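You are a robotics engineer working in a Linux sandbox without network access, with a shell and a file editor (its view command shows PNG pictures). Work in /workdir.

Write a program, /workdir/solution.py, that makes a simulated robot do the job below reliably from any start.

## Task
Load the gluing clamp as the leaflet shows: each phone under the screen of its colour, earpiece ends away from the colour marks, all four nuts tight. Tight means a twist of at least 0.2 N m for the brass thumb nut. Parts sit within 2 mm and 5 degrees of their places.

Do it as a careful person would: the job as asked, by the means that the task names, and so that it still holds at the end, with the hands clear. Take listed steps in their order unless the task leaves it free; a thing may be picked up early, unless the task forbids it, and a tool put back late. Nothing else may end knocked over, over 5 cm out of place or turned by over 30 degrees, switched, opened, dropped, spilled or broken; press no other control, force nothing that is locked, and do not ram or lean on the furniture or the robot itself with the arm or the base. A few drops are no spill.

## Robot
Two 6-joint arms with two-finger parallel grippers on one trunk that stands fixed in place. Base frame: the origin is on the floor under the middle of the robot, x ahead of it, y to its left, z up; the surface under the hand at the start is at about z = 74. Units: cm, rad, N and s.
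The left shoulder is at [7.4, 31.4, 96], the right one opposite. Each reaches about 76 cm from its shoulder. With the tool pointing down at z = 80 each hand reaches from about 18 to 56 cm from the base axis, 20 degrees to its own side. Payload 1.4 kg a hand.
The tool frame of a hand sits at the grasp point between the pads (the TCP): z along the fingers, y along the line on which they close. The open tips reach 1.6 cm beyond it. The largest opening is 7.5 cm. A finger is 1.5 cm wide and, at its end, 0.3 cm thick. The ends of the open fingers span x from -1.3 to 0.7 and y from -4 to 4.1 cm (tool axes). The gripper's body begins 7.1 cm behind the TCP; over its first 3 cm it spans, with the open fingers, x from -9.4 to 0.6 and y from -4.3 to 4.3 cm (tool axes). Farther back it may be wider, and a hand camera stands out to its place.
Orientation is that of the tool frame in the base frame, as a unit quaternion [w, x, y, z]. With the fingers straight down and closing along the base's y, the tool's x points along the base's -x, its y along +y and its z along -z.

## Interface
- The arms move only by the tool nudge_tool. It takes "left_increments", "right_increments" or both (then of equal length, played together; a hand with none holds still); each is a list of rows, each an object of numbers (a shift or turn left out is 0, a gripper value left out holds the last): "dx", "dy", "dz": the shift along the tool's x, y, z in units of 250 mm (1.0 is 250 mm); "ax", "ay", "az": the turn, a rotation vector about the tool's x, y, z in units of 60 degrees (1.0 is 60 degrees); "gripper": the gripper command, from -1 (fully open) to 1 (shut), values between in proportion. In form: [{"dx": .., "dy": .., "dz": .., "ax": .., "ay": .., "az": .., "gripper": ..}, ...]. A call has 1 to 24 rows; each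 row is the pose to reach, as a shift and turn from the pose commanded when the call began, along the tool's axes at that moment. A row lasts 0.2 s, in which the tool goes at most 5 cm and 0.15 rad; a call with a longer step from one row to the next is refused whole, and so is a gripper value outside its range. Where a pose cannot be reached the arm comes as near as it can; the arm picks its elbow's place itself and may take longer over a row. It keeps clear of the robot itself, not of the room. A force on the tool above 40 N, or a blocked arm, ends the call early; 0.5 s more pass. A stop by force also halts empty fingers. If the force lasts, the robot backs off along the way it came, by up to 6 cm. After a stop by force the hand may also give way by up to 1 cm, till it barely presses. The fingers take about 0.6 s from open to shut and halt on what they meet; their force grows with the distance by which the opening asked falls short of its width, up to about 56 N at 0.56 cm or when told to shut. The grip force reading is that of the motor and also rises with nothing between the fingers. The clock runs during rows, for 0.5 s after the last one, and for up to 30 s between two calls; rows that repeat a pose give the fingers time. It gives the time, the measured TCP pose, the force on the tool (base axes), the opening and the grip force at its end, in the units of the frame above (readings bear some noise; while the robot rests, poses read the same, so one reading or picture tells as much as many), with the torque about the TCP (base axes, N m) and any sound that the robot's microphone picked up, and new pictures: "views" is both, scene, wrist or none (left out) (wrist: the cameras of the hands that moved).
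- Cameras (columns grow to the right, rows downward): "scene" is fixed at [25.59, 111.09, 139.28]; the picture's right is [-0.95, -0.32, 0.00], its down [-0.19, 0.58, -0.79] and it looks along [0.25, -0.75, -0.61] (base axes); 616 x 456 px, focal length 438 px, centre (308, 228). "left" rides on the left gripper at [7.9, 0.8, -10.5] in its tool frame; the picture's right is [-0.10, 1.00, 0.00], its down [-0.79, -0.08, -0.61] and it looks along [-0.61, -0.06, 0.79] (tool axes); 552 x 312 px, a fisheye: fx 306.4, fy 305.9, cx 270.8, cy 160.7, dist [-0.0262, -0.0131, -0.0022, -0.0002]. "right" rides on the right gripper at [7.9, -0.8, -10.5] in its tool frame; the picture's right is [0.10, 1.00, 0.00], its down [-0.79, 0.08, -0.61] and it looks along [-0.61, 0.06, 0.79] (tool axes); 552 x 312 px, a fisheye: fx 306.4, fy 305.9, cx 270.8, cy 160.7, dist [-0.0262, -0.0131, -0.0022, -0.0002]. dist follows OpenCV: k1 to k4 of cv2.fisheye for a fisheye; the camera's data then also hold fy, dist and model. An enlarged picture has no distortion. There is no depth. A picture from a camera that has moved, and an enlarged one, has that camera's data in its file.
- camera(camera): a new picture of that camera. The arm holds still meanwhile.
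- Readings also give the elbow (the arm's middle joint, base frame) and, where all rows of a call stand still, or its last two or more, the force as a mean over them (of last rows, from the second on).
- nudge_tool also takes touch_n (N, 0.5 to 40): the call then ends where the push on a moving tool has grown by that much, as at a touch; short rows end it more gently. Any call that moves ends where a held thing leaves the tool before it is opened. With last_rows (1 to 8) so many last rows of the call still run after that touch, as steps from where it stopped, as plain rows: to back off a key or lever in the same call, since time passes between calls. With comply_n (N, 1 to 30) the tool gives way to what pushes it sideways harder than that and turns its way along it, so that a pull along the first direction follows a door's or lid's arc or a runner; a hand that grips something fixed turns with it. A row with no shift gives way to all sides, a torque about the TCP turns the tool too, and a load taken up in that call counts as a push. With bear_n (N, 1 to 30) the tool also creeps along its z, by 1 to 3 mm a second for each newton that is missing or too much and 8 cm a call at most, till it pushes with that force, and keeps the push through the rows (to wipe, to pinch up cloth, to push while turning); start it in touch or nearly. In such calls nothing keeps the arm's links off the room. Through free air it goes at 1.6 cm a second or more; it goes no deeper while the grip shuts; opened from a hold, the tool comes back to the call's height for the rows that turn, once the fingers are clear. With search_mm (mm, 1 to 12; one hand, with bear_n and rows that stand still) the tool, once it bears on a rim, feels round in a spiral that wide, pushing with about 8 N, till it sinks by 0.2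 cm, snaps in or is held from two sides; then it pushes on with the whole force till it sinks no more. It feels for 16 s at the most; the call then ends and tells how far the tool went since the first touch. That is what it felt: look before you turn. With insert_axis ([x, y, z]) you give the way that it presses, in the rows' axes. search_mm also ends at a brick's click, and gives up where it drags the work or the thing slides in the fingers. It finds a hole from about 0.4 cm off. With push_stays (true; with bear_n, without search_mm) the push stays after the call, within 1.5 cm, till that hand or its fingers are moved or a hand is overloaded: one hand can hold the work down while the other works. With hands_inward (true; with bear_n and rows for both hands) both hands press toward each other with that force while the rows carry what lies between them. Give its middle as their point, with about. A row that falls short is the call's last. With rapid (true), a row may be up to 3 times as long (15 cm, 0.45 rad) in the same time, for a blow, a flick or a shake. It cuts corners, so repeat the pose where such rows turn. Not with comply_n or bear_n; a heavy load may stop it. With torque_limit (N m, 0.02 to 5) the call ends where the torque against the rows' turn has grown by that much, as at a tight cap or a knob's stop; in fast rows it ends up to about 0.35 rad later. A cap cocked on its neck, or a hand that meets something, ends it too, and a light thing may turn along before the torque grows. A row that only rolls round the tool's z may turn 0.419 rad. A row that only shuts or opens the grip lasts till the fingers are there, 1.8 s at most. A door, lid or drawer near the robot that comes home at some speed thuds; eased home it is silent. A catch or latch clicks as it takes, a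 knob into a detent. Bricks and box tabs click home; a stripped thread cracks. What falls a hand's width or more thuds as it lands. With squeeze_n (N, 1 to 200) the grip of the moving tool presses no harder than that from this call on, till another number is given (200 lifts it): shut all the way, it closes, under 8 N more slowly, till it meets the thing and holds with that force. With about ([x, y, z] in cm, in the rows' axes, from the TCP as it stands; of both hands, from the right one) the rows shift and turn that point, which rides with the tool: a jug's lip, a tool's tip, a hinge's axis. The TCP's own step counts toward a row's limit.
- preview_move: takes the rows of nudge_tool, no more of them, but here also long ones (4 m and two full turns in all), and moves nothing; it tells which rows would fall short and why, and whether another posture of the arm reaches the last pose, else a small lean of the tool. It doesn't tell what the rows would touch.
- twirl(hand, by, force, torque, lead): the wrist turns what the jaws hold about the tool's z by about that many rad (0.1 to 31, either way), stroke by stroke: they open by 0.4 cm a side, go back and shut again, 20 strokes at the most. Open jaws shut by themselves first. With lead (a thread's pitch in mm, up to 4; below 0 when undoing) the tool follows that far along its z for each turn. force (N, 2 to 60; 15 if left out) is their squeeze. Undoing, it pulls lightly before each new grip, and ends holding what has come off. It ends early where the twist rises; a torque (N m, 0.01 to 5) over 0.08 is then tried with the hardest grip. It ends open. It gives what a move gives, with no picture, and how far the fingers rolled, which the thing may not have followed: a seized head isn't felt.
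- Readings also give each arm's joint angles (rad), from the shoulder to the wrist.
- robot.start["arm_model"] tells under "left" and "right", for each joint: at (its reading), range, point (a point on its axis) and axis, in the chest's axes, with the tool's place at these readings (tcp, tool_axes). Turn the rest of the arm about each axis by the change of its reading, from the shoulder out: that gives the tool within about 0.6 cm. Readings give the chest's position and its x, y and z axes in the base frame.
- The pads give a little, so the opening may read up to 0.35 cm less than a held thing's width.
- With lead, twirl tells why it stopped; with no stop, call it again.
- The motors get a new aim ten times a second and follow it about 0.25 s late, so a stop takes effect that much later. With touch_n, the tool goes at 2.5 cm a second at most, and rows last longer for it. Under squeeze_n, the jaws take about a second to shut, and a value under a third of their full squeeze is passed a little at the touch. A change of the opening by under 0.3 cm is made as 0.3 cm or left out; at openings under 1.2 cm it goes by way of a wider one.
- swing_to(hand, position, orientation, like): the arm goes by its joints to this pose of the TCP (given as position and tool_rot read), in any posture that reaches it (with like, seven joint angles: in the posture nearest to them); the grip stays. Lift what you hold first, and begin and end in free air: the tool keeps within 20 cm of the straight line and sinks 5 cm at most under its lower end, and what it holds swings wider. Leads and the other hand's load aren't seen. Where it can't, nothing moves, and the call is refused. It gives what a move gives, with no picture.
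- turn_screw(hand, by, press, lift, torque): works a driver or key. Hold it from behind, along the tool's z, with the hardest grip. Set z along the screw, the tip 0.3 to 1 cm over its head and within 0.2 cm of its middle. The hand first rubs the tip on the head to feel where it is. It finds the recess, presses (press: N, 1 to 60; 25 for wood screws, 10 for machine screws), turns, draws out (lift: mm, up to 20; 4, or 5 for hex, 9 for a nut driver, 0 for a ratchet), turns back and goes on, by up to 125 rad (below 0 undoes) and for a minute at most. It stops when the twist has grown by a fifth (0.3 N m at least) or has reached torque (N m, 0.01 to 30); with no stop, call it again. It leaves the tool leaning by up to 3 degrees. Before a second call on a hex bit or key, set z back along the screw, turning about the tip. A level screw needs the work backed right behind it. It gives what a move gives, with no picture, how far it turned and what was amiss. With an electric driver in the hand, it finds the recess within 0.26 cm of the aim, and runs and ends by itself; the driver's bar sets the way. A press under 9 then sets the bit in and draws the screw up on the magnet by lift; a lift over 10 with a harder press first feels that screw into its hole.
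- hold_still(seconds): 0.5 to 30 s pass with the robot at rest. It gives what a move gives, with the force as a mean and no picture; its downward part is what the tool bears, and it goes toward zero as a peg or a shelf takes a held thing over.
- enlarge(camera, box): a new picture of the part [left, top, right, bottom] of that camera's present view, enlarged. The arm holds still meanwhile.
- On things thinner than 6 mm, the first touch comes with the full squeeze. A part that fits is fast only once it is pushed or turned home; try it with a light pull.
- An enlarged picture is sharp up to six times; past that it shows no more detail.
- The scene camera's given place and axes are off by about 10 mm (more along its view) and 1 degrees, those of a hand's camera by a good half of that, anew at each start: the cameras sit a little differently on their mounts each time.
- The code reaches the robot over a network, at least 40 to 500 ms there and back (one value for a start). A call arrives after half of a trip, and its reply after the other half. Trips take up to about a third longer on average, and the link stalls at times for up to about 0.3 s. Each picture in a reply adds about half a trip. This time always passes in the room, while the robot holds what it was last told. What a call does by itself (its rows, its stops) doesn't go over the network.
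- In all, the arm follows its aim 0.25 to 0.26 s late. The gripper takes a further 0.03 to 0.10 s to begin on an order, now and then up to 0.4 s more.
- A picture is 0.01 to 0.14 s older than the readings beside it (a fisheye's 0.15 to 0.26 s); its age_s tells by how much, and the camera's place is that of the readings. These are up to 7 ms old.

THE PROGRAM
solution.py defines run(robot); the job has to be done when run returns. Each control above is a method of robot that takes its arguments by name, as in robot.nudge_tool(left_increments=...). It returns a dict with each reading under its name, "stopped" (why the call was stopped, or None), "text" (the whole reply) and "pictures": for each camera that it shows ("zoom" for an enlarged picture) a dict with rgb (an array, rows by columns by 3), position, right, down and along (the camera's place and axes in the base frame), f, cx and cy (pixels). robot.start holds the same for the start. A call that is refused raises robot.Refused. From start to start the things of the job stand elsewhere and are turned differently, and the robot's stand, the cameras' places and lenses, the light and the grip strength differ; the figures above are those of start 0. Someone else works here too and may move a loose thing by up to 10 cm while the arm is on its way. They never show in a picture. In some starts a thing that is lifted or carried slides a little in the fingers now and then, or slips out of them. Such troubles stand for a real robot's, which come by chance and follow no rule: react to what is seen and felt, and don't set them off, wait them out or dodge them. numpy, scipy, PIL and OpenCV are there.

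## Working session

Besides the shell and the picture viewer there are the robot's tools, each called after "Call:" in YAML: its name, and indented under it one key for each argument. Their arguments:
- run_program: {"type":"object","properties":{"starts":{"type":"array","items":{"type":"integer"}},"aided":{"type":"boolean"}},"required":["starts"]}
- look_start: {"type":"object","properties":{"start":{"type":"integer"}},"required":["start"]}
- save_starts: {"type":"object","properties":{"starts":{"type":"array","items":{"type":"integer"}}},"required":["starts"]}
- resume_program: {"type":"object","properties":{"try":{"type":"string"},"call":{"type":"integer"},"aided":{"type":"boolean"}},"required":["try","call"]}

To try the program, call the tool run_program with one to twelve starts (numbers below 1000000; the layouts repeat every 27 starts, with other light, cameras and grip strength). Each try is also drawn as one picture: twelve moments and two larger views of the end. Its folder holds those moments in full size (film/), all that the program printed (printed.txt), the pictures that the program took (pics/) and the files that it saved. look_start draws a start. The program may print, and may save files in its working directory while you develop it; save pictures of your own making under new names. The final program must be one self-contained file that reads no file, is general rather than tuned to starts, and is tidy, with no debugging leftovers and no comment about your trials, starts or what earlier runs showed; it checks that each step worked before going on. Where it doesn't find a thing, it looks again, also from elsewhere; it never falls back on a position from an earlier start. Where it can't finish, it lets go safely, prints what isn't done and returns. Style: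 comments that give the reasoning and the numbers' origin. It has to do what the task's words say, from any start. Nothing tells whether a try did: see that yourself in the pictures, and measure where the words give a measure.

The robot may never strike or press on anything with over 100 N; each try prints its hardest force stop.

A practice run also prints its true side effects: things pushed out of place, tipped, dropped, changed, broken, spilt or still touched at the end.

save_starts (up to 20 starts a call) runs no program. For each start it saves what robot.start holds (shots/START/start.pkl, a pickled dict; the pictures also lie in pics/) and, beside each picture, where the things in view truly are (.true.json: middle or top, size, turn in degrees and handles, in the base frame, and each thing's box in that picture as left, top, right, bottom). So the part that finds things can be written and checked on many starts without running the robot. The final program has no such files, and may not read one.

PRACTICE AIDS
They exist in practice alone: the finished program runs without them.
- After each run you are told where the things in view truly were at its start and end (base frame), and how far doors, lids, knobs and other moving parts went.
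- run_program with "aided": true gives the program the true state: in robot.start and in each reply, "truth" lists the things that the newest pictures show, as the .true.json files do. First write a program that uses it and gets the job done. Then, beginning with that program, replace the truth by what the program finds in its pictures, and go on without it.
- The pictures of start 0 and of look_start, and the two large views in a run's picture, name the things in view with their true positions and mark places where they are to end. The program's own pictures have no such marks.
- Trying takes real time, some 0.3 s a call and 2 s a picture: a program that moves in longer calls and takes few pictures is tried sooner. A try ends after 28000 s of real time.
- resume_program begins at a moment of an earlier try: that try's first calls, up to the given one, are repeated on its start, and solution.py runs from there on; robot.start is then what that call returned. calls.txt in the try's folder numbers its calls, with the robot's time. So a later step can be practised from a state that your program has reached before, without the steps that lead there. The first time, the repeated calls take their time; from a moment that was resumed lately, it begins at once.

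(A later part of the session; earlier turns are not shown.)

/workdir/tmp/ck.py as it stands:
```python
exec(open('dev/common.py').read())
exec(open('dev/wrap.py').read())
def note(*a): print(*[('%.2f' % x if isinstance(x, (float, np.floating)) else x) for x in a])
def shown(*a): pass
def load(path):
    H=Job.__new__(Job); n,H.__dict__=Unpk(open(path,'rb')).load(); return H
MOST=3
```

```bash
cd /workdir && cat src/90_job* dev/wrap.py dev/x7.py tools/build.sh
```

```text
# ---------------------------------------------------------------- the job

def leaflet():
    """The leaflet's steps: for each, the parts with their seats in the bed's frame."""
    steps, w = [], 0.0
    for shapes in (PHONE, SCREEN, dict.fromkeys(COLOURS, PAD), dict.fromkeys(COLOURS, PLATEN)):
        w += shapes['gold'].thick
        steps.append([(shapes[colour], shift(0, NEST_V[colour], w)) for colour in COLOURS])
    steps.append([(BAR, flat(side * STUD_U, 0, w + BAR.thick, np.pi / 2)) for side in (-1, 1)])
    # A nut drops 0.8 cm over a stud's tip before the threads meet.
    steps.append([(NUT, shift(su * STUD_U, sv * STUD_V, STUD_TOP + NUT.thick - 0.8)) for su, sv in CORNERS[::-1]])
    return steps


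STEPS = leaflet()
SEATS = [seat for step in STEPS for seat in step]


class Job(Nuts):
    """Decides what to do next from where the things are, so that a mishap is mended like any other state."""

    def seated(self, shape, seat):
        return next((t for t in self.things
                     if t.shape is shape and t.seat is not None and norm((t.seat - seat)[:2, 3]) < 1), None)

    def next_step(self):
        """The number of the first step that is not done, and its free seats."""
        for number, step in enumerate(STEPS):
            free = [(shape, seat) for shape, seat in step if not self.seated(shape, seat)]
            if free:
                return number, free
        return len(STEPS), []

    def stray(self):
        """The topmost of the things that lie on the bed but not in their place."""
        return max((t for t in self.things if t.seat is None and self.bed.covers(t.T[:3, 3])),
                   key=lambda t: t.T[2, 3], default=None)

    def seat_for(self, thing, seats):
        return min((seat for shape, seat in seats if shape is thing.shape),
                   key=lambda seat: norm((self.bed.T @ seat - thing.T)[:2, 3]))

    def landing(self, shape, seat):
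        """Where the hand has to bring a part: bars and nuts to the studs' tips."""
        return self.bed.T @ (lifted(seat, STUD_TOP + shape.thick - seat[2, 3]) if shape in (BAR, NUT) else seat)

    def clear(self, thing, T, margin):
        """Whether the thing would have that much room all round if it lay at T."""
        points = self.obstacles(thing)
        return not Thing(thing.shape, T).covers(points[points[:, 2] > T[2, 3] - thing.shape.thick + 0.3], margin).any()

    def free_spots(self, thing):
        """Poses, in groups by preference, to lay a thing down for a new hold: on a bare stand or on the mat."""
        shape = thing.shape
        yaws = np.arange(0, shape.period or 0.1, np.pi / 6)
        if shape not in (BAR, NUT):
            yield [lifted(T, shape.thick - SCREEN['gold'].thick) @ turn(z=yaw) for T in self.stands
                   for yaw in yaws if abs(np.sin(yaw)) < 0.6]
        for us, vs in (((-13.5,), (0, 9, -9)), ((-14, -8, -3, 1), (20, -20)), ((-14, -8, -3), (25, -25, 31, -31))):
            yield [self.bed.T @ flat(u, v, shape.thick - BED.thick, yaw) for u in us for v in vs for yaw in yaws]

    def relay(self, thing, seat):
        """The cheapest (cost, arm, hold, spot) to a spot from which the left arm can finish, or None."""
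        best, goal = (np.inf,), self.landing(thing.shape, seat)
        arms = [arm for arm in self.arms if self.best_hold(arm, thing, thing.T, thing.T)]
        least = self.best_hold(self.left, thing, goal, goal) if arms else None
        for spots in self.free_spots(thing) if least else ():
            for spot in spots:
                onward = self.clear(thing, spot, 1.5) and self.best_hold(self.left, thing, spot, goal)
                for arm in arms if onward and onward[0] < best[0] else ():
                    way = self.best_hold(arm, thing, thing.T, spot)
                    if way and way[0] + onward[0] < best[0]:
                        best = way[0] + onward[0], arm, *way[1:]
            if best[0] < least[0] + 4:
                break
        return best if best[0] < np.inf else None

    def rake(self, thing):
        """The best (arm, way, end) to push a thing toward where it can be pinched with ease, or None."""
        arm, obstacles, start = self.nearer(thing.T[:3, 3]), self.obstacles(thing), flat(*thing.T[:3, 3], heading(thing.T))

        def tool(point, tilt, roll):
            point = apply(start, point - (0, 0, thing.shape.thick - 0.2))
            return pose(point) @ tool_axes(arm.bearing(point), tilt) @ turn(z=roll) @ shift(*-TIP)

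        def awkwardness(T):
            # Where there is no hold yet, the nearer the wrist of a tilted one comes, the better.
            wrists = [apply(T @ pinch(0, -3, yaw, TILTS[-1]), -arm.chain.hand) for yaw in (0, np.pi)]
            beyond = norm((wrists - arm.chain.base)[:, :2]).min() - 53
            hold = self.best_hold(arm, thing, T, T) if beyond < 1 else None
            return min(hold[0], 12) if hold else 14 + max(beyond, 0)
        best = awkwardness(start), None
        for points, poses in shoves(thing.shape):
            # Rolled so that the fingers' flat side leads, the hand can tilt more and reach 5 cm farther.
            sideways = (inv(tool(points[0], 0, 0)) @ start)[1, :3] @ (points[1] - points[0])
            rolled = [(tilt, np.sign(sideways) * np.pi / 2) for tilt in (43 * DEG, 49 * DEG, 55 * DEG)]
            for tilt, roll in [(tilt, 0) for tilt in STEEP_TILTS[2:]] + rolled * int(abs(sideways) > 1.2):
                way = [tool(point, tilt, roll) for point in points]
                costs = [self.pose_cost(arm, T, 0, obstacles) for T in way]
                if max(costs[:5]) < 1.5:
                    break
            for n in range(1, len(way)):
                end = start @ poses[n]
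                if max(costs[:n + 1]) == np.inf or not self.clear(thing, end, min(0.8, 0.3 * n - 0.9)):
                    break
                if n % 2 and n > 1:
                    cost = awkwardness(end) + 0.1 * n + 0.2 * max(costs[:n + 1])
                    best = min(best, (cost, (arm, [inv(start) @ T for T in way[:n + 1]], poses[n])), key=cost_of)
        return best[1]

    def place(self, thing, seat, hold, end):
        note('PLAN', thing.shape.name, thing.T[:3, 3], 'to', seat[:3, 3], 'hold', hold[:3, 3], 180 - slope(hold) / DEG, 'roll', slope(end) / DEG)  # dev
        end = inv(self.bed.T) @ end
        # A close look may show that a thing on the bed is in its place after all.
        if self.approach(self.left, thing, hold) and not (
                self.bed.covers(thing.T[:3, 3]) and self.check(self.left.look(CLOSE_UP), thing, seat)):
            self.take(self.left, thing, hold)
            self.put(self.left, thing, end, seat)

    def move(self, thing, arm, hold, spot):
        note('RELAY', arm.side, thing.shape.name, thing.T[:3, 3], 'to', spot[:3, 3], heading(spot) / DEG, 'hold', hold[:3, 3], 180 - slope(hold) / DEG)  # dev
        if self.approach(arm, thing, hold):
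            self.take(arm, thing, hold)
            self.set_down(arm, thing, spot)

    def shove(self, thing, arm, way, end):
        note('RAKE', arm.side, thing.shape.name, thing.T[:3, 3], heading(thing.T) / DEG, 'by', gap(thing.T, thing.T @ end) * [1, 1, 1, 57, 57, 57], 'from', apply(way[0], TIP), len(way) - 1, 180 - slope(way[0]) / DEG)  # dev
        planned = thing.T
        self.look_at(thing)
        if norm(gap(planned, thing.T) * (1, 1, 0, 0, 0, 6)) < 1.2:
            self.push(arm, thing, way, end)
            self.look_at(thing)

    def next_things(self, free):
        """The things to deal with next, each with its seat, nearest first."""
        wanted = [t for t in self.things if t.seat is None and any(t.shape is shape for shape, _ in free)]
        # What lies loose on the bed is in the way, and goes first.
        stray = self.stray()
        if stray:
            return [(stray, self.seat_for(stray, free if stray in wanted else SEATS))]
        return [(t, next(seat for shape, seat in free if shape is t.shape))
                for t in sorted(wanted, key=lambda t: norm((t.T - self.bed.T)[:2, 3]))]

    def advance(self, free):
        """Brings one thing to its seat, or else nearer to it."""
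        shapes, pairs = [shape for shape, _ in free], self.next_things(free)
        ways = [(self.best_hold(self.left, t, t.T, self.landing(t.shape, seat)), t, seat)
                for t, seat in pairs if t.shape in shapes]
        direct = min(((way[0], t, seat, *way[1:]) for way, t, seat in ways if way), key=cost_of, default=(np.inf,))
        note('direct cost', direct[0])  # dev
        # An awkward hold is riskier than a second pick.
        for thing, seat in pairs if direct[0] > 2.5 else ():
            way = self.relay(thing, seat)
            if way and way[0] < direct[0] - 1:
                return self.move(thing, *way[1:])
        if direct[0] < np.inf:
            return self.place(*direct[1:])
        if self.missing(shapes):
            self.search(shapes)
            if self.missing(shapes):
                raise Trouble(f'a {shapes[0].kind} is not found')
            return
        for thing, seat in pairs:
            if not thing.followed:
                # From afar it may have been seen wrongly.
                thing.followed = True
                return self.lose(thing)
            way = not self.bed.covers(thing.T[:3, 3]) and self.rake(thing)
            if way:
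                return self.shove(thing, *way)
            thing.followed = False
        raise Trouble(f'no hold is found for the {pairs[0][0].shape.name}')

    def take(self, arm, thing, hold):
        """Picks a thing up; a screen leaves its stand behind as an obstacle."""
        self.pick(arm, thing, hold)
        place = self.load[2]
        if thing.shape.kind == 'screen' and abs(place[2, 3] - self.level - thing.shape.top) < 0.4 and not any(
                norm((place - T)[:2, 3]) < 3 for T in self.stands):
            self.stands.append(place)

    def recover(self):
        """Frees the hands: what is still held goes back to where it lay, what has fallen is looked for."""
        if self.load:
            arm, thing, place = self.load
            try:
                if self.holds(arm, thing.shape):
                    self.withdraw(arm, 2)
                    self.set_down(arm, thing, place)
            except Trouble as trouble:
                print('While laying it back:', trouble)
        for arm in self.arms:
            with suppress(Trouble):
                if arm.T[2, 3] < self.level + 11:
                    arm.grip(min(arm.opening + 1.2, 7.5))
                    self.withdraw(arm, self.level + 12 - arm.T[2, 3])
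        if self.load:
            thing, self.load = self.load[1], None
            self.lose(thing)

    def inspect(self):
        """Looks over the tops of the stacks. A part that seems out of place loses its seat and so gets a close look."""
        tops = [thing for thing in self.things if thing.seat is not None and thing.shape not in (BAR, NUT)
                and not any(t.covers(thing.T[:3, 3], 1) and (t.T - thing.T)[2, 3] > 0.1 for t in self.things)]
        for picture in self.tour(*self.view_of(apply(self.bed.T, (-1, 0, 2)), 22, 0)) if tops else ():
            for thing in tops if self.spot_bed(picture) else ():
                seen = picture.sight(thing.shape, thing.T, 0.3, LEVEL, self.over(thing))
                miss = gap(thing.T, seen.T)
                note('INSPECT', thing.shape.name, seen.share, seen.colour, seen.cover, seen.count, miss * [1, 1, 1, 57, 57, 57])  # dev
                shown(picture, thing.shape, seen)  # dev
                if seen.cover > 0.35 and (seen.share < 0.4 or norm(miss[:2]) > 0.25 or abs(miss[5]) > 0.05):
                    thing.seat = None

    def load_bed(self):
        """Works till every part is in its seat."""
        furthest, doubt = 0, False
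        for _ in range(120):
            number, free = self.next_step()
            ckpt(self, number)  # dev
            if number == STOP: return  # dev
            if number > furthest:
                furthest, doubt, self.failures = number, True, 0
            try:
                if doubt and not self.stray():
                    doubt = False
                    self.inspect()
                elif not free:
                    return
                else:
                    self.advance(free)
            except Trouble as trouble:
                print('Trying again:', trouble)
                note('TROUBLE', trouble)  # dev
                if self.failures > MOST: raise  # dev
                self.failures, doubt = self.failures + 1, True
                self.recover()


def run(robot):
    job = Job(robot)
    job.survey()
    job.load_bed()


# ---- dev wrapper
import pickle, time, base64, zlib, sys, traceback, io
np.set_printoptions(suppress=True, precision=2, linewidth=220, floatmode='fixed')
LOG = None
NOTES = sys.stdout
RESUME = globals().get('RESUME')
STOP = None; MOST = 4
def note(*a):
    print('[%d %.0f]' % (LOG.n, LOG.t) if LOG else '', *[('%.2f' % x if isinstance(x, (float, np.floating)) else x) for x in a], file=NOTES, flush=True)
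class Log:
    def __init__(s, robot):
        s.r = robot; s.L = []; s.start = robot.start; s.Refused = robot.Refused; s.n = 0; s.t = 0; s.seen = []; s.base = 0
        s.add('start', {}, robot.start, 0)
    def add(s, n, k, r, dt):
        pics = {c: dict({a: b for a, b in p.items() if a != 'rgb'}, png=cv2.imencode('.jpg', np.asarray(p['rgb']), [1, 97, cv2.IMWRITE_JPEG_SAMPLING_FACTOR, 0x111111])[1]) for c, p in (r.get('pictures') or {}).items()}
        s.L.append((n, k, dict({a: b for a, b in r.items() if a not in ('pictures', 'text')}, real=dt), pics)); s.t = r.get('time_s', s.t)
    def __getattr__(s, n):
        if n.startswith('__'): raise AttributeError(n)
        f = getattr(s.r, n)
        def g(**k):
            t = time.time()
            try: r = f(**k)
            except s.Refused as e:
                note('REFUSED', n, e); s.n += 1; s.add(n, k, {}, 0); raise
            s.n += 1; s.add(n, k, r, time.time() - t); return r
        return g
    def save(s): pickle.dump(s.L, open('log.pkl', 'wb')); pickle.dump(s.seen, open('seen.pkl', 'wb'))
def shown(p, shape, seen): LOG.seen.append((p.n, shape.name, inv(p.T) @ seen.T, seen.share, inv(p.hand[0][1]) @ p.T, p.opening))
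def all_shapes(): return {s.name: s for s in globals().values() if isinstance(s, Shape)} | {s.name: s for s in COUNT}
class Pk(pickle.Pickler):
    def persistent_id(s, o):
        if isinstance(o, Shape): return ('shape', o.name)
        if isinstance(o, Log): return ('log', 0)
        if isinstance(o, type) and globals().get(o.__name__) is o and not o.__module__.startswith(('scipy', 'numpy')): return ('class', o.__name__)
        if isinstance(o, dict) and 'pictures' in o: return ('dict', {k: v for k, v in o.items() if k != 'pictures'})
class Unpk(pickle.Unpickler):
    def persistent_load(s, p): return all_shapes()[p[1]] if p[0] == 'shape' else LOG if p[0] == 'log' else globals()[p[1]] if p[0] == 'class' else p[1]
def ckpt(H, label=''):
    n = LOG.base + LOG.n
    with open('ck_%d.pkl' % n, 'wb') as f: Pk(f).dump((n, H.__dict__))
    note('CKPT', n, label)
def restore(cls):
    H = cls.__new__(cls); LOG.base, H.__dict__ = Unpk(io.BytesIO(zlib.decompress(base64.b64decode(RESUME)))).load(); return H
real_run = globals().get('run')
def run(robot):
    global LOG, NOTES
    NOTES = open('notes.txt', 'w')
    LOG = Log(robot); t = time.time(); c = time.process_time()
    try: (globals().get('experiment') or real_run)(LOG)
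    except Exception as e: traceback.print_exc(file=NOTES); print('CRASH', repr(e))
    finally:
        note('END real %.0f cpu %.0f' % (time.time() - t, time.process_time() - c)); LOG.save()
def extra(r): return {k: v for k, v in r.items() if not k.startswith(('left', 'right', 'chest')) and k not in ('pictures', 'text', 'time_s', 'truth') and v}
def experiment(robot):
    J = restore(Job); arm = J.left
    arm.take(robot.start); arm.aim = None
    nuts = sorted((t for t in J.things if t.shape is NUT), key=lambda t: (-round(t.seat[0, 3]), -t.seat[1, 3]))
    nuts[3].seat[2, 3] = 5.33; J.move_bed(J.bed.T)
    for n in nuts: note('nut', n.seat[:3, 3])
    def grasp(nut, yaw, tilt, depth=1.2): return shift(*nut.T[:3, 3]) @ nut_pinch(depth, yaw, tilt)
    def swing(nut, yaws, tilt, hold=2, **o):
        aims, _ = arm.lead([arm.solve(grasp(nut, y, tilt)) for y in yaws]); T0 = arm.T
        try: arm.play(aims + aims[-1:] * hold, **o); why = ''
        except Trouble as t: why = str(t)
        turned = gap(T0, arm.T)[5]
        note('swing', o, 'turned %.1f of %.1f' % (turned / DEG, (yaws[-1] - heading(T0 @ turn(y=np.pi))) / DEG), 'off', gap(grasp(nut, heading(arm.T @ turn(y=np.pi)), tilt), arm.T) * [1, 1, 1, 57, 57, 57], arm.reply['left_ft_force'], arm.reply['left_moment'], arm.opening, arm.reply['left_grip_force'], why, extra(arm.reply) if not why else '')
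        if why: note('   text', arm.reply['text'][-600:].replace('\n', ' | '))
        return turned, why
    def now(): return heading(arm.T @ turn(y=np.pi))
    def to(nut, widest):
        tilt, yaws = J.stroke(nut, widest)
        J.travel(arm, arm.within_reach(lifted(grasp(nut, yaws[0], tilt), 3)), opening=AJAR)
        J.spot_nut(nut); arm.go(grasp(nut, yaws[0], tilt), speed=1.0); J.spot_nut(nut)
        return tilt, yaws
    def one(nut, tilt, yaws, limit, step=0.06):
        arm.grip(0, 200)
        note('grip', arm.opening, arm.reply['left_grip_force'], gap(grasp(nut, yaws[0], tilt), arm.T))
        r = swing(nut, np.arange(yaws[0] - step, yaws[-1] - 0.01, -step)[:22], tilt, torque_limit=limit)
        arm.grip(AJAR)
        swing(nut, np.linspace(now(), yaws[0], int(abs(now() - yaws[0]) / 0.12) + 3), tilt)
        J.spot_nut(nut)
        return r
    def steps(nut, tilt, yaws, sense, n=12):
        arm.grip(0, 200); y0 = now()
        for i in range(1, n + 1):
            swing(nut, [y0 - sense * i * 2 * DEG], tilt, hold=0)
        arm.grip(AJAR)
    J.withdraw(arm)
    note('=== A levered nut')
    tilt, yaws = to(nuts[3], 1.3)
    for limit in (0.05, 0.1, 0.2, 0.3, 0.3, 0.3): one(nuts[3], tilt, yaws, limit)
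    J.withdraw(arm)
    note('=== B far bar')
    for rnd in range(6):
        res = []
        for nut in nuts[:2]:
            tilt, yaws = to(nut, 1.3)
            res.append(one(nut, tilt, yaws, 0.3))
            if not res[-1][1]: res[-1] = one(nut, tilt, yaws, 0.3)
            J.withdraw(arm)
        if all(why and abs(t) < 25 * DEG for t, why in res): break
    note('=== C steps')
    for nut in nuts[:2]:
        tilt, yaws = to(nut, 1.3)
        steps(nut, tilt, yaws, 1)
        note('undo'); steps(nut, tilt, yaws, -1, 10)
        J.withdraw(arm)
    J.park(arm)
#!/bin/bash
# [CK=runs/x/ck_N.pkl] build.sh [experiment.py] : dev build;  build.sh final : final build
cd /workdir
if [ "$1" = final ]; then cat src/[0-9]*.py | grep -v '# dev$' > solution.py
else ( cat src/[0-9]*.py; [ -n "$CK" ] && python3 -c "import sys,zlib,base64;print('RESUME =',base64.b64encode(zlib.compress(open(sys.argv[1],'rb').read())))" $CK; cat dev/wrap.py "$@" ) > solution.py; fi
python3 -m py_compile solution.py && wc -l solution.py
```

```bash
cd /workdir && cat src/10_geom* src/40_kin*; cat tmp/plan.py; ls runs; cat tools/n.sh
```

```text
from contextlib import suppress
from functools import lru_cache

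import cv2
import numpy as np
from scipy.optimize import least_squares
from scipy.spatial import ConvexHull
from scipy.spatial.transform import Rotation

DEG = np.pi / 180
UP = np.array([0.0, 0.0, 1.0])


# ---------------------------------------------------------------- geometry

def rot(vector):
    return cv2.Rodrigues(np.array(vector, float))[0]


def rotvec(R):
    return Rotation.from_matrix(R).as_rotvec()


def pose(p=(0, 0, 0), R=np.eye(3)):
    T = np.eye(4)
    T[:3, :3], T[:3, 3] = R, p
    return T


def shift(x=0.0, y=0.0, z=0.0):
    return pose((x, y, z))


def turn(x=0.0, y=0.0, z=0.0):
    return pose(R=rot((x, y, z)))


def flat(x, y, z, yaw=0.0):
    return pose((x, y, z), rot((0, 0, yaw)))


def lifted(T, height):
    return shift(z=height) @ T


def inv(T):
    return pose(-T[:3, :3].T @ T[:3, 3], T[:3, :3].T)


def apply(T, points):
    return np.asarray(points, float) @ T[:3, :3].T + T[:3, 3]


def gap(A, B):
    """Shift and rotation vector that take pose A to pose B, in the axes both are given in."""
    return np.r_[B[:3, 3] - A[:3, 3], rotvec(B[:3, :3] @ A[:3, :3].T)]


def moved(T, d):
    return pose(T[:3, 3] + d[:3], rot(d[3:]) @ T[:3, :3])


def heading(T):
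    return np.arctan2(T[1, 0], T[0, 0])


def slope(T):
    return np.arccos(np.clip(T[2, 2], -1, 1))


def wrap(angle, period=2 * np.pi):
    return (angle + period / 2) % period - period / 2


def norm(v):
    return np.linalg.norm(v, axis=-1)


def unit(v):
    return v / np.maximum(norm(v), 1e-12)[..., None]


def ramp(x, zero, one):
    return np.clip((x - zero) / (one - zero), 0, 1)


def grid(u0, u1, v0, v1, step):
    """Cell centres that fill a rectangle."""
    u, v = [np.linspace(a, b, 2 * max(1, round(abs(b - a) / step)) + 1)[1::2] for a, b in ((u0, u1), (v0, v1))]
    return np.stack(np.meshgrid(u, v), -1).reshape(-1, 2)


def frame(a, b, width, step):
    """Points in a band of that width outside the rectangle of half sides a and b."""
    sides = [grid(-a, a, b, b + width, step), grid(a, a + width, -b, b, step)]
    return np.vstack(sides + [-s for s in sides])


def circle(radius, n=24, centre=(0, 0)):
    t = np.arange(n) * 2 * np.pi / n
    return radius * np.c_[np.cos(t), np.sin(t)] + centre


def prism(outline, z0, z1):
    return [(u, v, z) for u, v in outline for z in (z0, z1)]


CORNERS = [(su, sv) for su in (-1, 1) for sv in (-1, 1)]


def rounded(a, b, r=0.0):
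    arc = np.linspace(0, np.pi / 2, 4 if r else 1)
    return [(su * (a - r + r * np.cos(t)), sv * (b - r + r * np.sin(t))) for su, sv in CORNERS for t in arc]


class Solid:
    """A convex body: it has an outline, and it hides what lies behind it."""

    def __init__(self, vertices, tint=None, room=np.inf):
        self.vertices, self.tint, self.room = np.array(vertices, float), tint, room
        hull = ConvexHull(self.vertices)
        self.faces = hull.equations
        self.planes = np.unique(self.faces.round(6), axis=0)
        self.edges = np.array([(tri[k - 1], tri[k - 2], f, other[k])
                               for f, (tri, other) in enumerate(zip(hull.simplices, hull.neighbors))
                               for k in range(3)
                               if other[k] > f and self.faces[f, :3] @ self.faces[other[k], :3] < 1 - 1e-6])

    def outline(self, eye):
        """Ends and outward directions of the edges between faces turned to and from the eye."""
        front = self.faces[:, :3] @ eye + self.faces[:, 3] > 0
        a, b, f, g = self.edges[front[self.edges[:, 2]] != front[self.edges[:, 3]]].T
        return self.vertices[a], self.vertices[b], self.faces[f, :3] + self.faces[g, :3]

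    def creases(self, eye):
        """The same for the square edges between two faces that are both turned to the eye."""
        front = self.faces[:, :3] @ eye + self.faces[:, 3] > 0.5
        f, g = self.edges[:, 2:].T
        a, b, f, g = self.edges[front[f] & front[g] & ((self.faces[f] * self.faces[g])[:, :3].sum(1) < 0.1)].T
        return self.vertices[a], self.vertices[b], self.faces[f, :3] - self.faces[g, :3]

    def hides(self, eye, points, margin, far=1.0):
        """Whether the sight lines to the points, up to `far` times their length, pass through."""
        start = self.planes[:, :3] @ eye + self.planes[:, 3] - margin
        rate = (points - eye) @ self.planes[:, :3].T
        t = -start / np.where(np.abs(rate) < 1e-9, 1e-9, rate)
        return np.where(rate < 0, t, 0).max(1).clip(0) < np.minimum(np.where(rate < 0, 99, t).min(1), far)

    def clearance(self, points):
        """A lower bound of each point's distance; below 0 inside."""
        return (points @ self.planes[:, :3].T + self.planes[:, 3]).max(1)


# ---------------------------------------------------------------- the arms

def camera_pose(data):
    return pose(data['position'], rot(rotvec(np.array([data['right'], data['down'], data['along']]).T)))


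class Chain:
    """An arm's kinematics: a swivel, three pitch joints in one plane, a wrist yaw and a roll."""

    def __init__(self, start, side):
        model = start['arm_model'][side]
        self.used = [i for i, axis in enumerate(model['axis']) if norm(np.array(axis)) > 0.5]
        # One arm counts its swivel, wrist yaw and roll the other way round.
        mirror = -np.sign(model['axis'][0][2])
        self.sense = np.array([mirror, 1, 1, 1, mirror, mirror])
        q, points = self.angles(model['at']), np.array(model['point'])[self.used] + start['chest position']
        self.low, self.high = np.sort([self.angles(end) for end in np.array(model['range']).T], axis=0)
        self.base = points[0] * (1, 1, 0)
        R = self.axes(q)
        # The wrist centre is where the roll axis meets that of the wrist yaw.
        points[4] = points[5] + R[:, 2] * ((points[4] - points[5]) @ R[:, 2])
        plane = apply(turn(z=q[0]), points[1:5] - self.base) @ (1j, 0, 1)
        # In the arm's plane, as complex numbers (up + i outward), each link at pitch 0.
        self.shoulder, self.links = plane[0], np.diff(plane) / np.exp(1j * np.cumsum(q[1:4]))
        self.hand = (np.array(model['tcp']) + start['chest position'] - points[4]) @ R * (1, 0, 1)

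    def angles(self, reading):
        middle = np.array([0, 0, 0, 0, np.pi / 2, 0])
        return middle + self.sense * (np.array(reading)[self.used] - middle)

    @staticmethod
    def axes(q):
        return rot((0, 0, -q[0])) @ rot((0, q[1:4].sum(), 0)) @ rot((np.pi / 2 - q[4], 0, 0)) @ rot((0, 0, -q[5]))

    def pivots(self, q):
        return self.shoulder + np.r_[0, np.cumsum(self.links * np.exp(1j * np.cumsum(q[1:4])))]

    def forward(self, q):
        wrist, R = self.pivots(q)[-1], self.axes(q)
        return pose(self.base + (wrist.imag * np.cos(q[0]), -wrist.imag * np.sin(q[0]), wrist.real) + R @ self.hand, R)

    def inverse(self, T):
        """The joint angles with the elbow up; too far a pose gives a straight elbow."""
        x, y, z = T[:3, 3] - T[:3, :3] @ self.hand - self.base
        swivel = -np.arctan2(y, x)
        R = rot((0, 0, swivel)) @ T[:3, :3]
        pitch = np.pi + np.arctan2(-R[0, 2], -R[2, 2])
        yaw, roll = np.pi / 2 + np.arcsin(R[1, 2]), -np.arctan2(R[1, 0], R[1, 1])
        span = z + 1j * np.hypot(x, y) - self.shoulder - self.links[2] * np.exp(1j * pitch)
        a, b = np.abs(self.links[:2])
        bend = np.arccos(np.clip((abs(span) ** 2 - a * a - b * b) / (2 * a * b), -1, 1))
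        elbow = bend - np.angle(self.links[1] / self.links[0])
        shoulder = np.angle(span / (self.links[0] + self.links[1] * np.exp(1j * elbow)))
        return np.array([swivel, shoulder, elbow, pitch - shoulder - elbow, yaw, roll])

    def jacobian(self, q):
        T = self.forward(q)
        return np.array([gap(T, self.forward(q + d)) for d in 1e-4 * np.eye(6)]).T / 1e-4
exec(open('tmp/ck.py').read())
np.set_printoptions(precision=1,floatmode='fixed')
def ckpt(*a): pass
class R: pass
class M(Job):
    def approach(s,*a): return True
    def take(s,arm,t,hold):
        if t.shape.kind=='screen' and not any(norm((t.T-T)[:2,3])<3 for T in s.stands): s.stands.append(t.T)
    def put(s,arm,t,end,seat):
        if t.shape is BAR and not s.drawn:
            l=min(STUD_U - apply(inv(s.bed.T), arm.chain.base)[0] - 51,3.8)
            if l>1: s.drawn=l; s.move_bed(shift(-l)@s.bed.T); print('  drawn',l)
        t.seat=seat; t.T=s.bed.T@seat
    def set_down(s,arm,t,spot): t.T=spot
    def push(s,arm,t,way,end): t.T=t.T@end
    def look_at(s,t): pass
    def lose(s,t): print('  look',t.shape.name)
    def inspect(s): pass
    def look_at(s,t): pass
    def search(s,*a): print('search')
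    def recover(s): raise SystemExit
def truth(n):
    T={}
    for c in ['scene','left','right']:
        for t in json.load(open(f'shots/{n}/pics/000_{c}.true.json'))['things']: T[(t['name'],tuple(t['centre']))]=t
    return list(T.values())
def mock(n):
    r=R(); r.start=pickle.load(open(f'shots/{n}/start.pkl','rb')); J=M(r)
    for t in truth(n):
        w=t['name'].split(); col=[c for c in COLOURS if c in w]
        sh=BED if 'bed' in w else PHONE[col[0]] if 'phone' in w else SCREEN[col[0]] if 'screen' in w else PAD if 'pad' in w else PLATEN if 'platen' in w else BAR if 'bar' in w else NUT if 'nut' in w else None
        if sh is None: continue
        yaw=(t['yaw']+90+90*(sh is BAR))*DEG
        th=Thing(sh,flat(*t['centre'][:2],74+sh.top,yaw))
        if sh is NUT: th.T=shift(z=-.4)@th.T@turn(z=-yaw)@turn(y=-.8)
        if sh is BED: J.bed=th
        else: J.things.append(th)
    bx,by=J.bed.T[:2,3]
    while sum(t.shape is NUT for t in J.things)<4:
        th=Thing(NUT,flat(bx-J.random.uniform(21,25),by+J.random.uniform(-20,20),75.8))
        if J.clear(th,th.T,1.5): J.things.append(th)
    return J
if __name__=='__main__':
  quiet='q' in sys.argv
  _n=note
  def note(*a):
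    if not(quiet and (a[0]=='PLAN' and a[7]<30 and a[9]<3 or a[0]=='direct cost')): _n(*a,' %.0fs'%(time.time()-t0))
  for n in [a for a in sys.argv[1:] if a!='q']:
    J=mock(n); print('== start',n,J.bed.T[:2,3],[(t.shape.name,t.T[:2,3],round(heading(t.T)/DEG)) for t in J.things if t.shape is BAR],[s.name for s in J.missing(COUNT)]); t0=time.time()
    try: J.load_bed()
    except SystemExit: print('FAILED')
    else:
      for t in J.things:
        if t.shape is NUT: J.stroke(t,3.0)
001_start0
003_start0
004_start0
005_start0
006_start0
007_start2
008_start2
009_start0
010_start0
011_start1
011_start11
011_start12
011_start3
012_start1
012_start11
012_start12
012_start3
013_start0
014_start1
014_start12
014_start3
015_start0
015_start1
015_start4
016_start0
016_start4
017_start0
018_start0
018_start1
018_start12
018_start2
018_start6
018_start9
019_start1
019_start12
019_start6
019_start9
020_start1
020_start12
020_start6
021_start1
021_start12
021_start6
021_start9
022_start0
022_start1
022_start12
022_start13
022_start3
022_start6
022_start7
022_start9
023_start1
#!/bin/bash
# n.sh RUN [from to] : notes without the bulk
f=/workdir/runs/$1/notes.txt
if [ -z "$2" ]; then grep -E "PLAN|RELAY|RAKE|TROUBLE|END|Error|STROKE" $f | cut -c1-${W:-130}
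else awk -v a=$2 -v b=$3 '/^\[[0-9]+ [0-9]+\]/{n=substr($1,2)+0} n>=a&&n<=b' $f | grep -vE "${X:-spot\?|pulse|CKPT| go (left|right)}" | cut -c1-${W:-150}; fi
```

```bash
cd /workdir && W=170 X='spot\?|pulse|CKPT| go (left|right)|  bed' tools/n.sh 022_start7 1278 1400 | head -70; cat tmp/ck.py | head -20
```

```text
[1278 2462] STROKE [ -3.68 -13.25   5.73] -12.62 8.00 [ 85.94 -85.94]
[1281 2471] NUT 0.94 121 [-0.06 -0.04  5.80]
[1283 2474] NUT 0.89 115 [-0.05 -0.02  5.75]
[1285 2482] arc [-0.10 -0.08  0.07 -0.40  0.12 -0.33] [5.9, -2.7, -0.5] [0.04, -0.01, 0.05] 3.86
[1287 2490] arc [-0.09 -0.03  0.10 -0.41  0.14 -0.02] [5.4, -3.3, 0.0] [-0.05, 0.04, -0.08] 3.86
[1288 2490] NUT 0.90 116 [-0.03 -0.00  5.73]
[1292 2501] arc [ 0.06 -0.10 -0.01 -0.58 -0.18 -0.01] [3.5, -0.5, -0.9] [0.02, -0.01, 0.13] 2.38
[1292 2501] TWIST 1 10 0.08 12.00
[1296 2511] arc [-0.17  0.04  0.14 -0.15  0.20 -0.08] [5.0, -2.7, 0.0] [-0.06, -0.05, -0.03] 3.86
[1297 2511] NUT 0.88 113 [-0.05 -0.05  5.66]
[1301 2522] arc [-0.04 -0.40  0.29 -1.07 -0.29 -0.28] [6.4, -2.4, -0.2] [0.03, 0.05, 0.08] 2.48
[1301 2522] TWIST 2 10 0.03 7.30
[1305 2532] arc [-0.07  0.05  0.07 -0.37  0.06 -0.28] [5.1, -3.3, -1.2] [-0.06, -0.02, -0.04] 3.89
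[1306 2532] NUT 0.87 112 [-0.05 -0.05  5.60]
[1310 2543] arc [-0.02 -0.33  0.19 -1.08 -0.21  0.01] [5.1, -3.8, 0.2] [-0.01, -0.04, 0.12] 2.51
[1310 2543] TWIST 3 10 0.07 13.40
[1314 2553] arc [-0.22  0.15  0.04 -0.13  0.48 -0.03] [3.0, -1.4, 0.3] [-0.05, -0.06, -0.05] 3.93
[1315 2553] NUT 0.90 116 [-0.04 -0.04  5.52]
[1319 2565] arc [-0.14 -0.53  0.15 -1.00  0.01  0.00] [5.3, -3.7, 0.4] [-0.02, -0.06, 0.1] 2.41
[1319 2565] TWIST 4 10 0.05 8.30
[1323 2574] arc [-0.24  0.20  0.08 -0.11  0.24 -0.03] [4.9, -3.0, -1.0] [-0.05, -0.01, -0.04] 3.93
[1324 2574] NUT 0.88 114 [-0.05 -0.05  5.49]
[1328 2586] arc [ 0.04 -0.19  0.23 -0.58 -0.41 -0.26] [6.3, -3.9, -0.4] [-0.02, -0.03, 0.12] 2.54
[1328 2586] TWIST 5 10 0.07 10.50
[1332 2596] arc [-0.10  0.04  0.09 -0.35  0.10 -0.03] [5.0, -2.4, -0.9] [-0.07, 0.0, -0.03] 3.93
[1333 2596] NUT 0.91 118 [-0.05 -0.06  5.45]
[1337 2608] arc [-0.06 -0.35  0.23 -0.91 -0.10  0.06] [5.7, -3.8, 0.0] [0.04, 0.04, 0.13] 2.41
[1337 2608] TWIST 6 10 0.08 12.10
[1341 2618] arc [-0.14  0.03  0.06 -0.41  0.30 -0.06] [4.3, -2.4, -0.3] [-0.09, 0.01, -0.01] 3.89
[1342 2618] NUT 0.89 115 [-0.04 -0.03  5.38]
[1346 2629] arc [-0.21 -0.73  0.26 -1.59  0.29  0.09] [5.4, -3.3, 0.9] [-0.06, -0.08, 0.13] 2.38
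[1346 2629] TWIST 7 10 0.08 10.90
[1350 2638] arc [-0.16  0.11  0.05 -0.10  0.07 -0.01] [5.1, -2.5, -1.2] [-0.04, -0.02, -0.03] 3.89
[1351 2638] NUT 0.91 118 [-0.05 -0.05  5.35]
[1355 2650] arc [ 0.01 -0.29  0.18 -0.78 -0.32  0.07] [5.1, -2.5, -0.9] [-0.01, -0.04, 0.13] 2.51
[1355 2650] TWIST 8 10 0.08 12.60
[1359 2660] arc [-0.31  0.12  0.15 -0.11  0.44  0.09] [4.0, -1.9, -0.7] [-0.05, -0.01, -0.06] 3.93
[1360 2660] NUT 0.91 117 [-0.04 -0.03  5.33]
[1364 2671] arc [ 0.03 -0.22  0.25 -1.00 -0.54  0.09] [5.1, -3.5, 0.3] [0.01, 0.05, 0.12] 2.51
[1364 2671] TWIST 9 10 0.07 11.60
[1368 2681] arc [-0.08  0.05  0.10 -0.40  0.13 -0.21] [4.3, -1.4, -0.8] [-0.02, 0.0, -0.07] 3.93
[1369 2681] NUT 0.90 116 [-0.06 -0.06  5.34]
[1373 2693] arc [ 0.05 -0.09  0.28 -0.45 -0.23  0.19] [3.9, -3.1, -2.3] [0.01, -0.07, 0.07] 2.54
[1373 2693] TWIST 10 10 0.02 11.00
[1377 2702] arc [-0.15  0.09  0.04 -0.15 -0.01 -0.15] [5.1, -3.1, -1.3] [-0.05, 0.0, -0.06] 3.93
[1378 2702] NUT 0.92 119 [-0.06 -0.06  5.33]
[1382 2714] arc [-0.08 -0.39  0.17 -0.94  0.05  0.44] [5.8, -3.5, -0.7] [-0.02, -0.05, 0.12] 2.44
[1382 2714] TWIST 11 10 0.07 12.70
[1386 2724] arc [-0.23  0.21 -0.03 -0.05  0.40 -0.03] [4.6, -2.0, -0.2] [-0.09, 0.0, -0.06] 3.86
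[1387 2724] NUT 0.90 116 [-0.05 -0.05  5.32]
Traceback (most recent call last):
  File "solution.py", line 2085, in run
    try: (globals().get('experiment') or real_run)(LOG)
         ~~~~~~~~~~~~~~~~~~~~~~~~~~~~~~~~~~~~~~~~~^^^^^
  File "solution.py", line 2095, in experiment
    J.tighten()
    ~~~~~~~~~^^
  File "solution.py", line 1789, in tighten
    self.wind(nut, 3.0, 10, lambda twist: twist > 0.15 or nut.seat[2, 3] < NUT_DOWN + 0.15)
    ~~~~~~~~~^^^^^^^^^^^^^^^^^^^^^^^^^^^^^^^^^^^^^^^^^^^^^^^^^^^^^^^^^^^^^^^^^^^^^^^^^^^^^^
  File "solution.py", line 1777, in wind
    twist = swing(yaws, 1.12) - idle
            ~~~~~^^^^^^^^^^^^
  File "solution.py", line 1760, in swing
    arm.play(aims + aims[-1:] * 3)
    ~~~~~~~~^^^^^^^^^^^^^^^^^^^^^^
  File "solution.py", line 801, in play
    raise Trouble(f'the {self.side} arm stopped: {fault}')
<run_path>.Trouble: the left arm stopped: stopped in row 22 (left hand): the held thing left the tool; the commanded pose is now the measured one
[1390 2733] END real 3830 cpu 214
exec(open('dev/common.py').read())
exec(open('dev/wrap.py').read())
def note(*a): print(*[('%.2f' % x if isinstance(x, (float, np.floating)) else x) for x in a])
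def shown(*a): pass
def load(path):
    H=Job.__new__(Job); n,H.__dict__=Unpk(open(path,'rb')).load(); return H
MOST=3
```

```bash
cd /workdir && grep -nE "^(def|class|    def) " src/30_vision.py; sed -n '/^class Sighting/,/^def /p' src/30_vision.py | head -30; sed -n '/^def fit/,/"""$/p' src/30_vision.py | head -12; cat tools/ed.py
```

```text
5:def luminance(c):
22:def mat_colour(pictures):
31:def colour_classes(rgb, mat):
36:    def hues(low, high, soft=5):
55:class Sighting:
58:    def __init__(self, T, spread, share=0.0, count=0):
63:class Picture:
66:    def __init__(self, data, T=np.eye(4), mat=None, hand=()):
73:    def pixel(self, points):
81:    def ray(self, pixels):
90:    def ground(self, pixel, z):
94:    def colours(self, pixels):
99:    def shows(self, points, others=()):
108:    def edges(self, shape, T, reach, others):
146:    def colour_score(self, shape, T, others):
159:    def right_way_round(self, shape, T, others):
177:    def sight(self, shape, T, reach, trust, others=()):
183:    def polish(self, shape, seen, trust, others=()):
192:    def candidates(self, shape, plane, radius, most, others=(), yaws=None):
221:def fit(pictures, shape, T, reach, trust, others=()):
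class Sighting:
    """A fitted pose with its covariance, and the share and number of edge points that agree."""

    def __init__(self, T, spread, share=0.0, count=0):
        self.T, self.spread, self.share, self.count = T, spread, share, count
        self.colour = self.cover = self.merit = 0.0


class Picture:
    """A hand camera's picture. T is the camera's pose; `hand` lists (solid, pose) in the way."""

    def __init__(self, data, T=np.eye(4), mat=None, hand=()):
        self.rgb, self.T, self.mat, self.hand = np.asarray(data['rgb']), T, mat, list(hand)
        self.f = np.array([data['f'], data.get('fy') or data['f']], float)
        self.centre = np.array([data['cx'], data['cy']], float)
        self.lens = np.r_[data['dist'][::-1], 1] if data.get('model') == 'fisheye' else None
        self.smooth = cv2.GaussianBlur(self.rgb.astype(np.float32), (0, 0), 0.7)

    def pixel(self, points):
        X = apply(inv(self.T), points)
        if self.lens is None:
            return X[..., :2] / np.maximum(X[..., 2:], 1e-3) * self.f + self.centre
        r = np.maximum(norm(X[..., :2]), 1e-9)
        angle = np.minimum(np.arctan2(r, X[..., 2]), 1.4)
        return X[..., :2] * (angle * np.polyval(self.lens, angle ** 2) / r)[..., None] * self.f + self.centre

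    def ray(self, pixels):
        d = (pixels - self.centre) / self.f
        if self.lens is not None:
            angle = r = np.maximum(norm(d), 1e-9)
def fit(pictures, shape, T, reach, trust, others=()):
    """Moves the pose T till the shape's edges lie on those in the pictures.

    `reach` is how far off they may be at first, in cm. `trust` is the guess's spread: sideways and
    in height in cm, in slope and in heading in rad.
    """
def P(n):
    import glob
    return glob.glob(f'/workdir/src/{n}*.py')[0] if isinstance(n,int) else n
def sub(path, old, new):
    path=P(path); s=open(path).read(); assert s.count(old)==1,(path,old[:60],s.count(old)); open(path,'w').write(s.replace(old,new))
def cut(path, a, b, new):
    path=P(path); s=open(path).read(); assert s.count(a)==1,(path,a[:60],s.count(a)); i=s.index(a); j=s.index(b,i) if b else len(s); open(path,'w').write(s[:i]+new+s[j:])
```

```bash
cd /workdir && CK=runs/022_start7/ck_1278.pkl tools/build.sh dev/x7.py && sed -n '1385,1392p' runs/022_start7/calls.txt | cut -c1-200
```

```text
2145 solution.py
1385 2721.6 s nudge_tool
1386 2723.6 s nudge_tool
1387 2723.8 s enlarge
1388 2725.6 s nudge_tool
1389 2727.4 s nudge_tool
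1390 2733.1 s nudge_tool
```

Call:
resume_program:
  try: "022_start7"
  call: 1387

```text
start 7: the program ran to its end; ended at 2827 s after 54 calls; force stops 0; side effects: none; picture: runs/024_start7/film.png
truly, at the start (base frame, cm): gluing clamp bed middle [51.7, 20.0, 77.6], turned -90.0 degrees; open white phone middle [37.1, 50.0, 74.8], turned -90.0 degrees; white replacement screen middle [37.1, -1.0, 75.4], turned -90.0 degrees; orange foam pad middle [55.4, 61.7, 74.8], turned 54.0 degrees; black platen middle [53.3, -1.0, 74.8], turned -90.0 degrees; open gold phone middle [37.1, 41.0, 74.8], turned -90.0 degrees; gold replacement screen middle [37.1, -19.0, 75.4], turned -90.0 degrees; orange foam pad middle [53.3, 50.0, 74.8], turned -90.0 degrees; black platen middle [48.1, -12.0, 74.8], turned 149.0 degrees; open blue phone middle [36.8, 64.0, 74.8], turned 135.0 degrees; blue replacement screen middle [37.1, -10.0, 75.4], turned -90.0 degrees; orange foam pad middle [53.3, 41.0, 74.8], turned -90.0 degrees; black platen middle [57.2, -25.7, 74.7], turned 99.0 degrees; red clamp bar middle [39.5, 20.0, 74.9], turned -90.0 degrees; red clamp bar middle [34.9, 20.0, 74.9], turned -90.0 degrees; brass thumb nut middle [30.0, 33.6, 75.1], turned -163.0 degrees
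truly, at the end (base frame, cm): gluing clamp bed middle [51.7, 20.0, 77.6], turned -90.0 degrees; open white phone middle [51.7, 28.4, 76.2], turned -90.0 degrees; white replacement screen middle [51.7, 28.4, 76.6], turned -90.0 degrees; orange foam pad middle [51.7, 11.6, 77.1], turned 90.0 degrees; black platen middle [51.7, 28.3, 77.9], turned -90.0 degrees; open gold phone middle [51.7, 20.1, 76.2], turned -90.0 degrees; gold replacement screen middle [51.7, 20.1, 76.6], turned -90.0 degrees; orange foam pad middle [51.7, 20.1, 77.1], turned -90.0 degrees; black platen middle [51.6, 20.0, 77.9], turned 90.0 degrees; open blue phone middle [51.7, 11.6, 76.2], turned -90.0 degrees; blue replacement screen middle [51.6, 11.6, 76.6], turned -90.0 degrees; orange foam pad middle [51.7, 28.3, 77.1], turned -90.0 degrees; black platen middle [51.7, 11.6, 77.9], turned 90.0 degrees; red clamp bar middle [48.0, 20.1, 78.9], turned -90.0 degrees; red clamp bar middle [55.2, 20.0, 78.9], turned -90.0 degrees; brass thumb nut middle [55.3, 6.7, 80.1], turned 143.0 degrees
CRASH Trouble('a nut is not made out on its stud')
```

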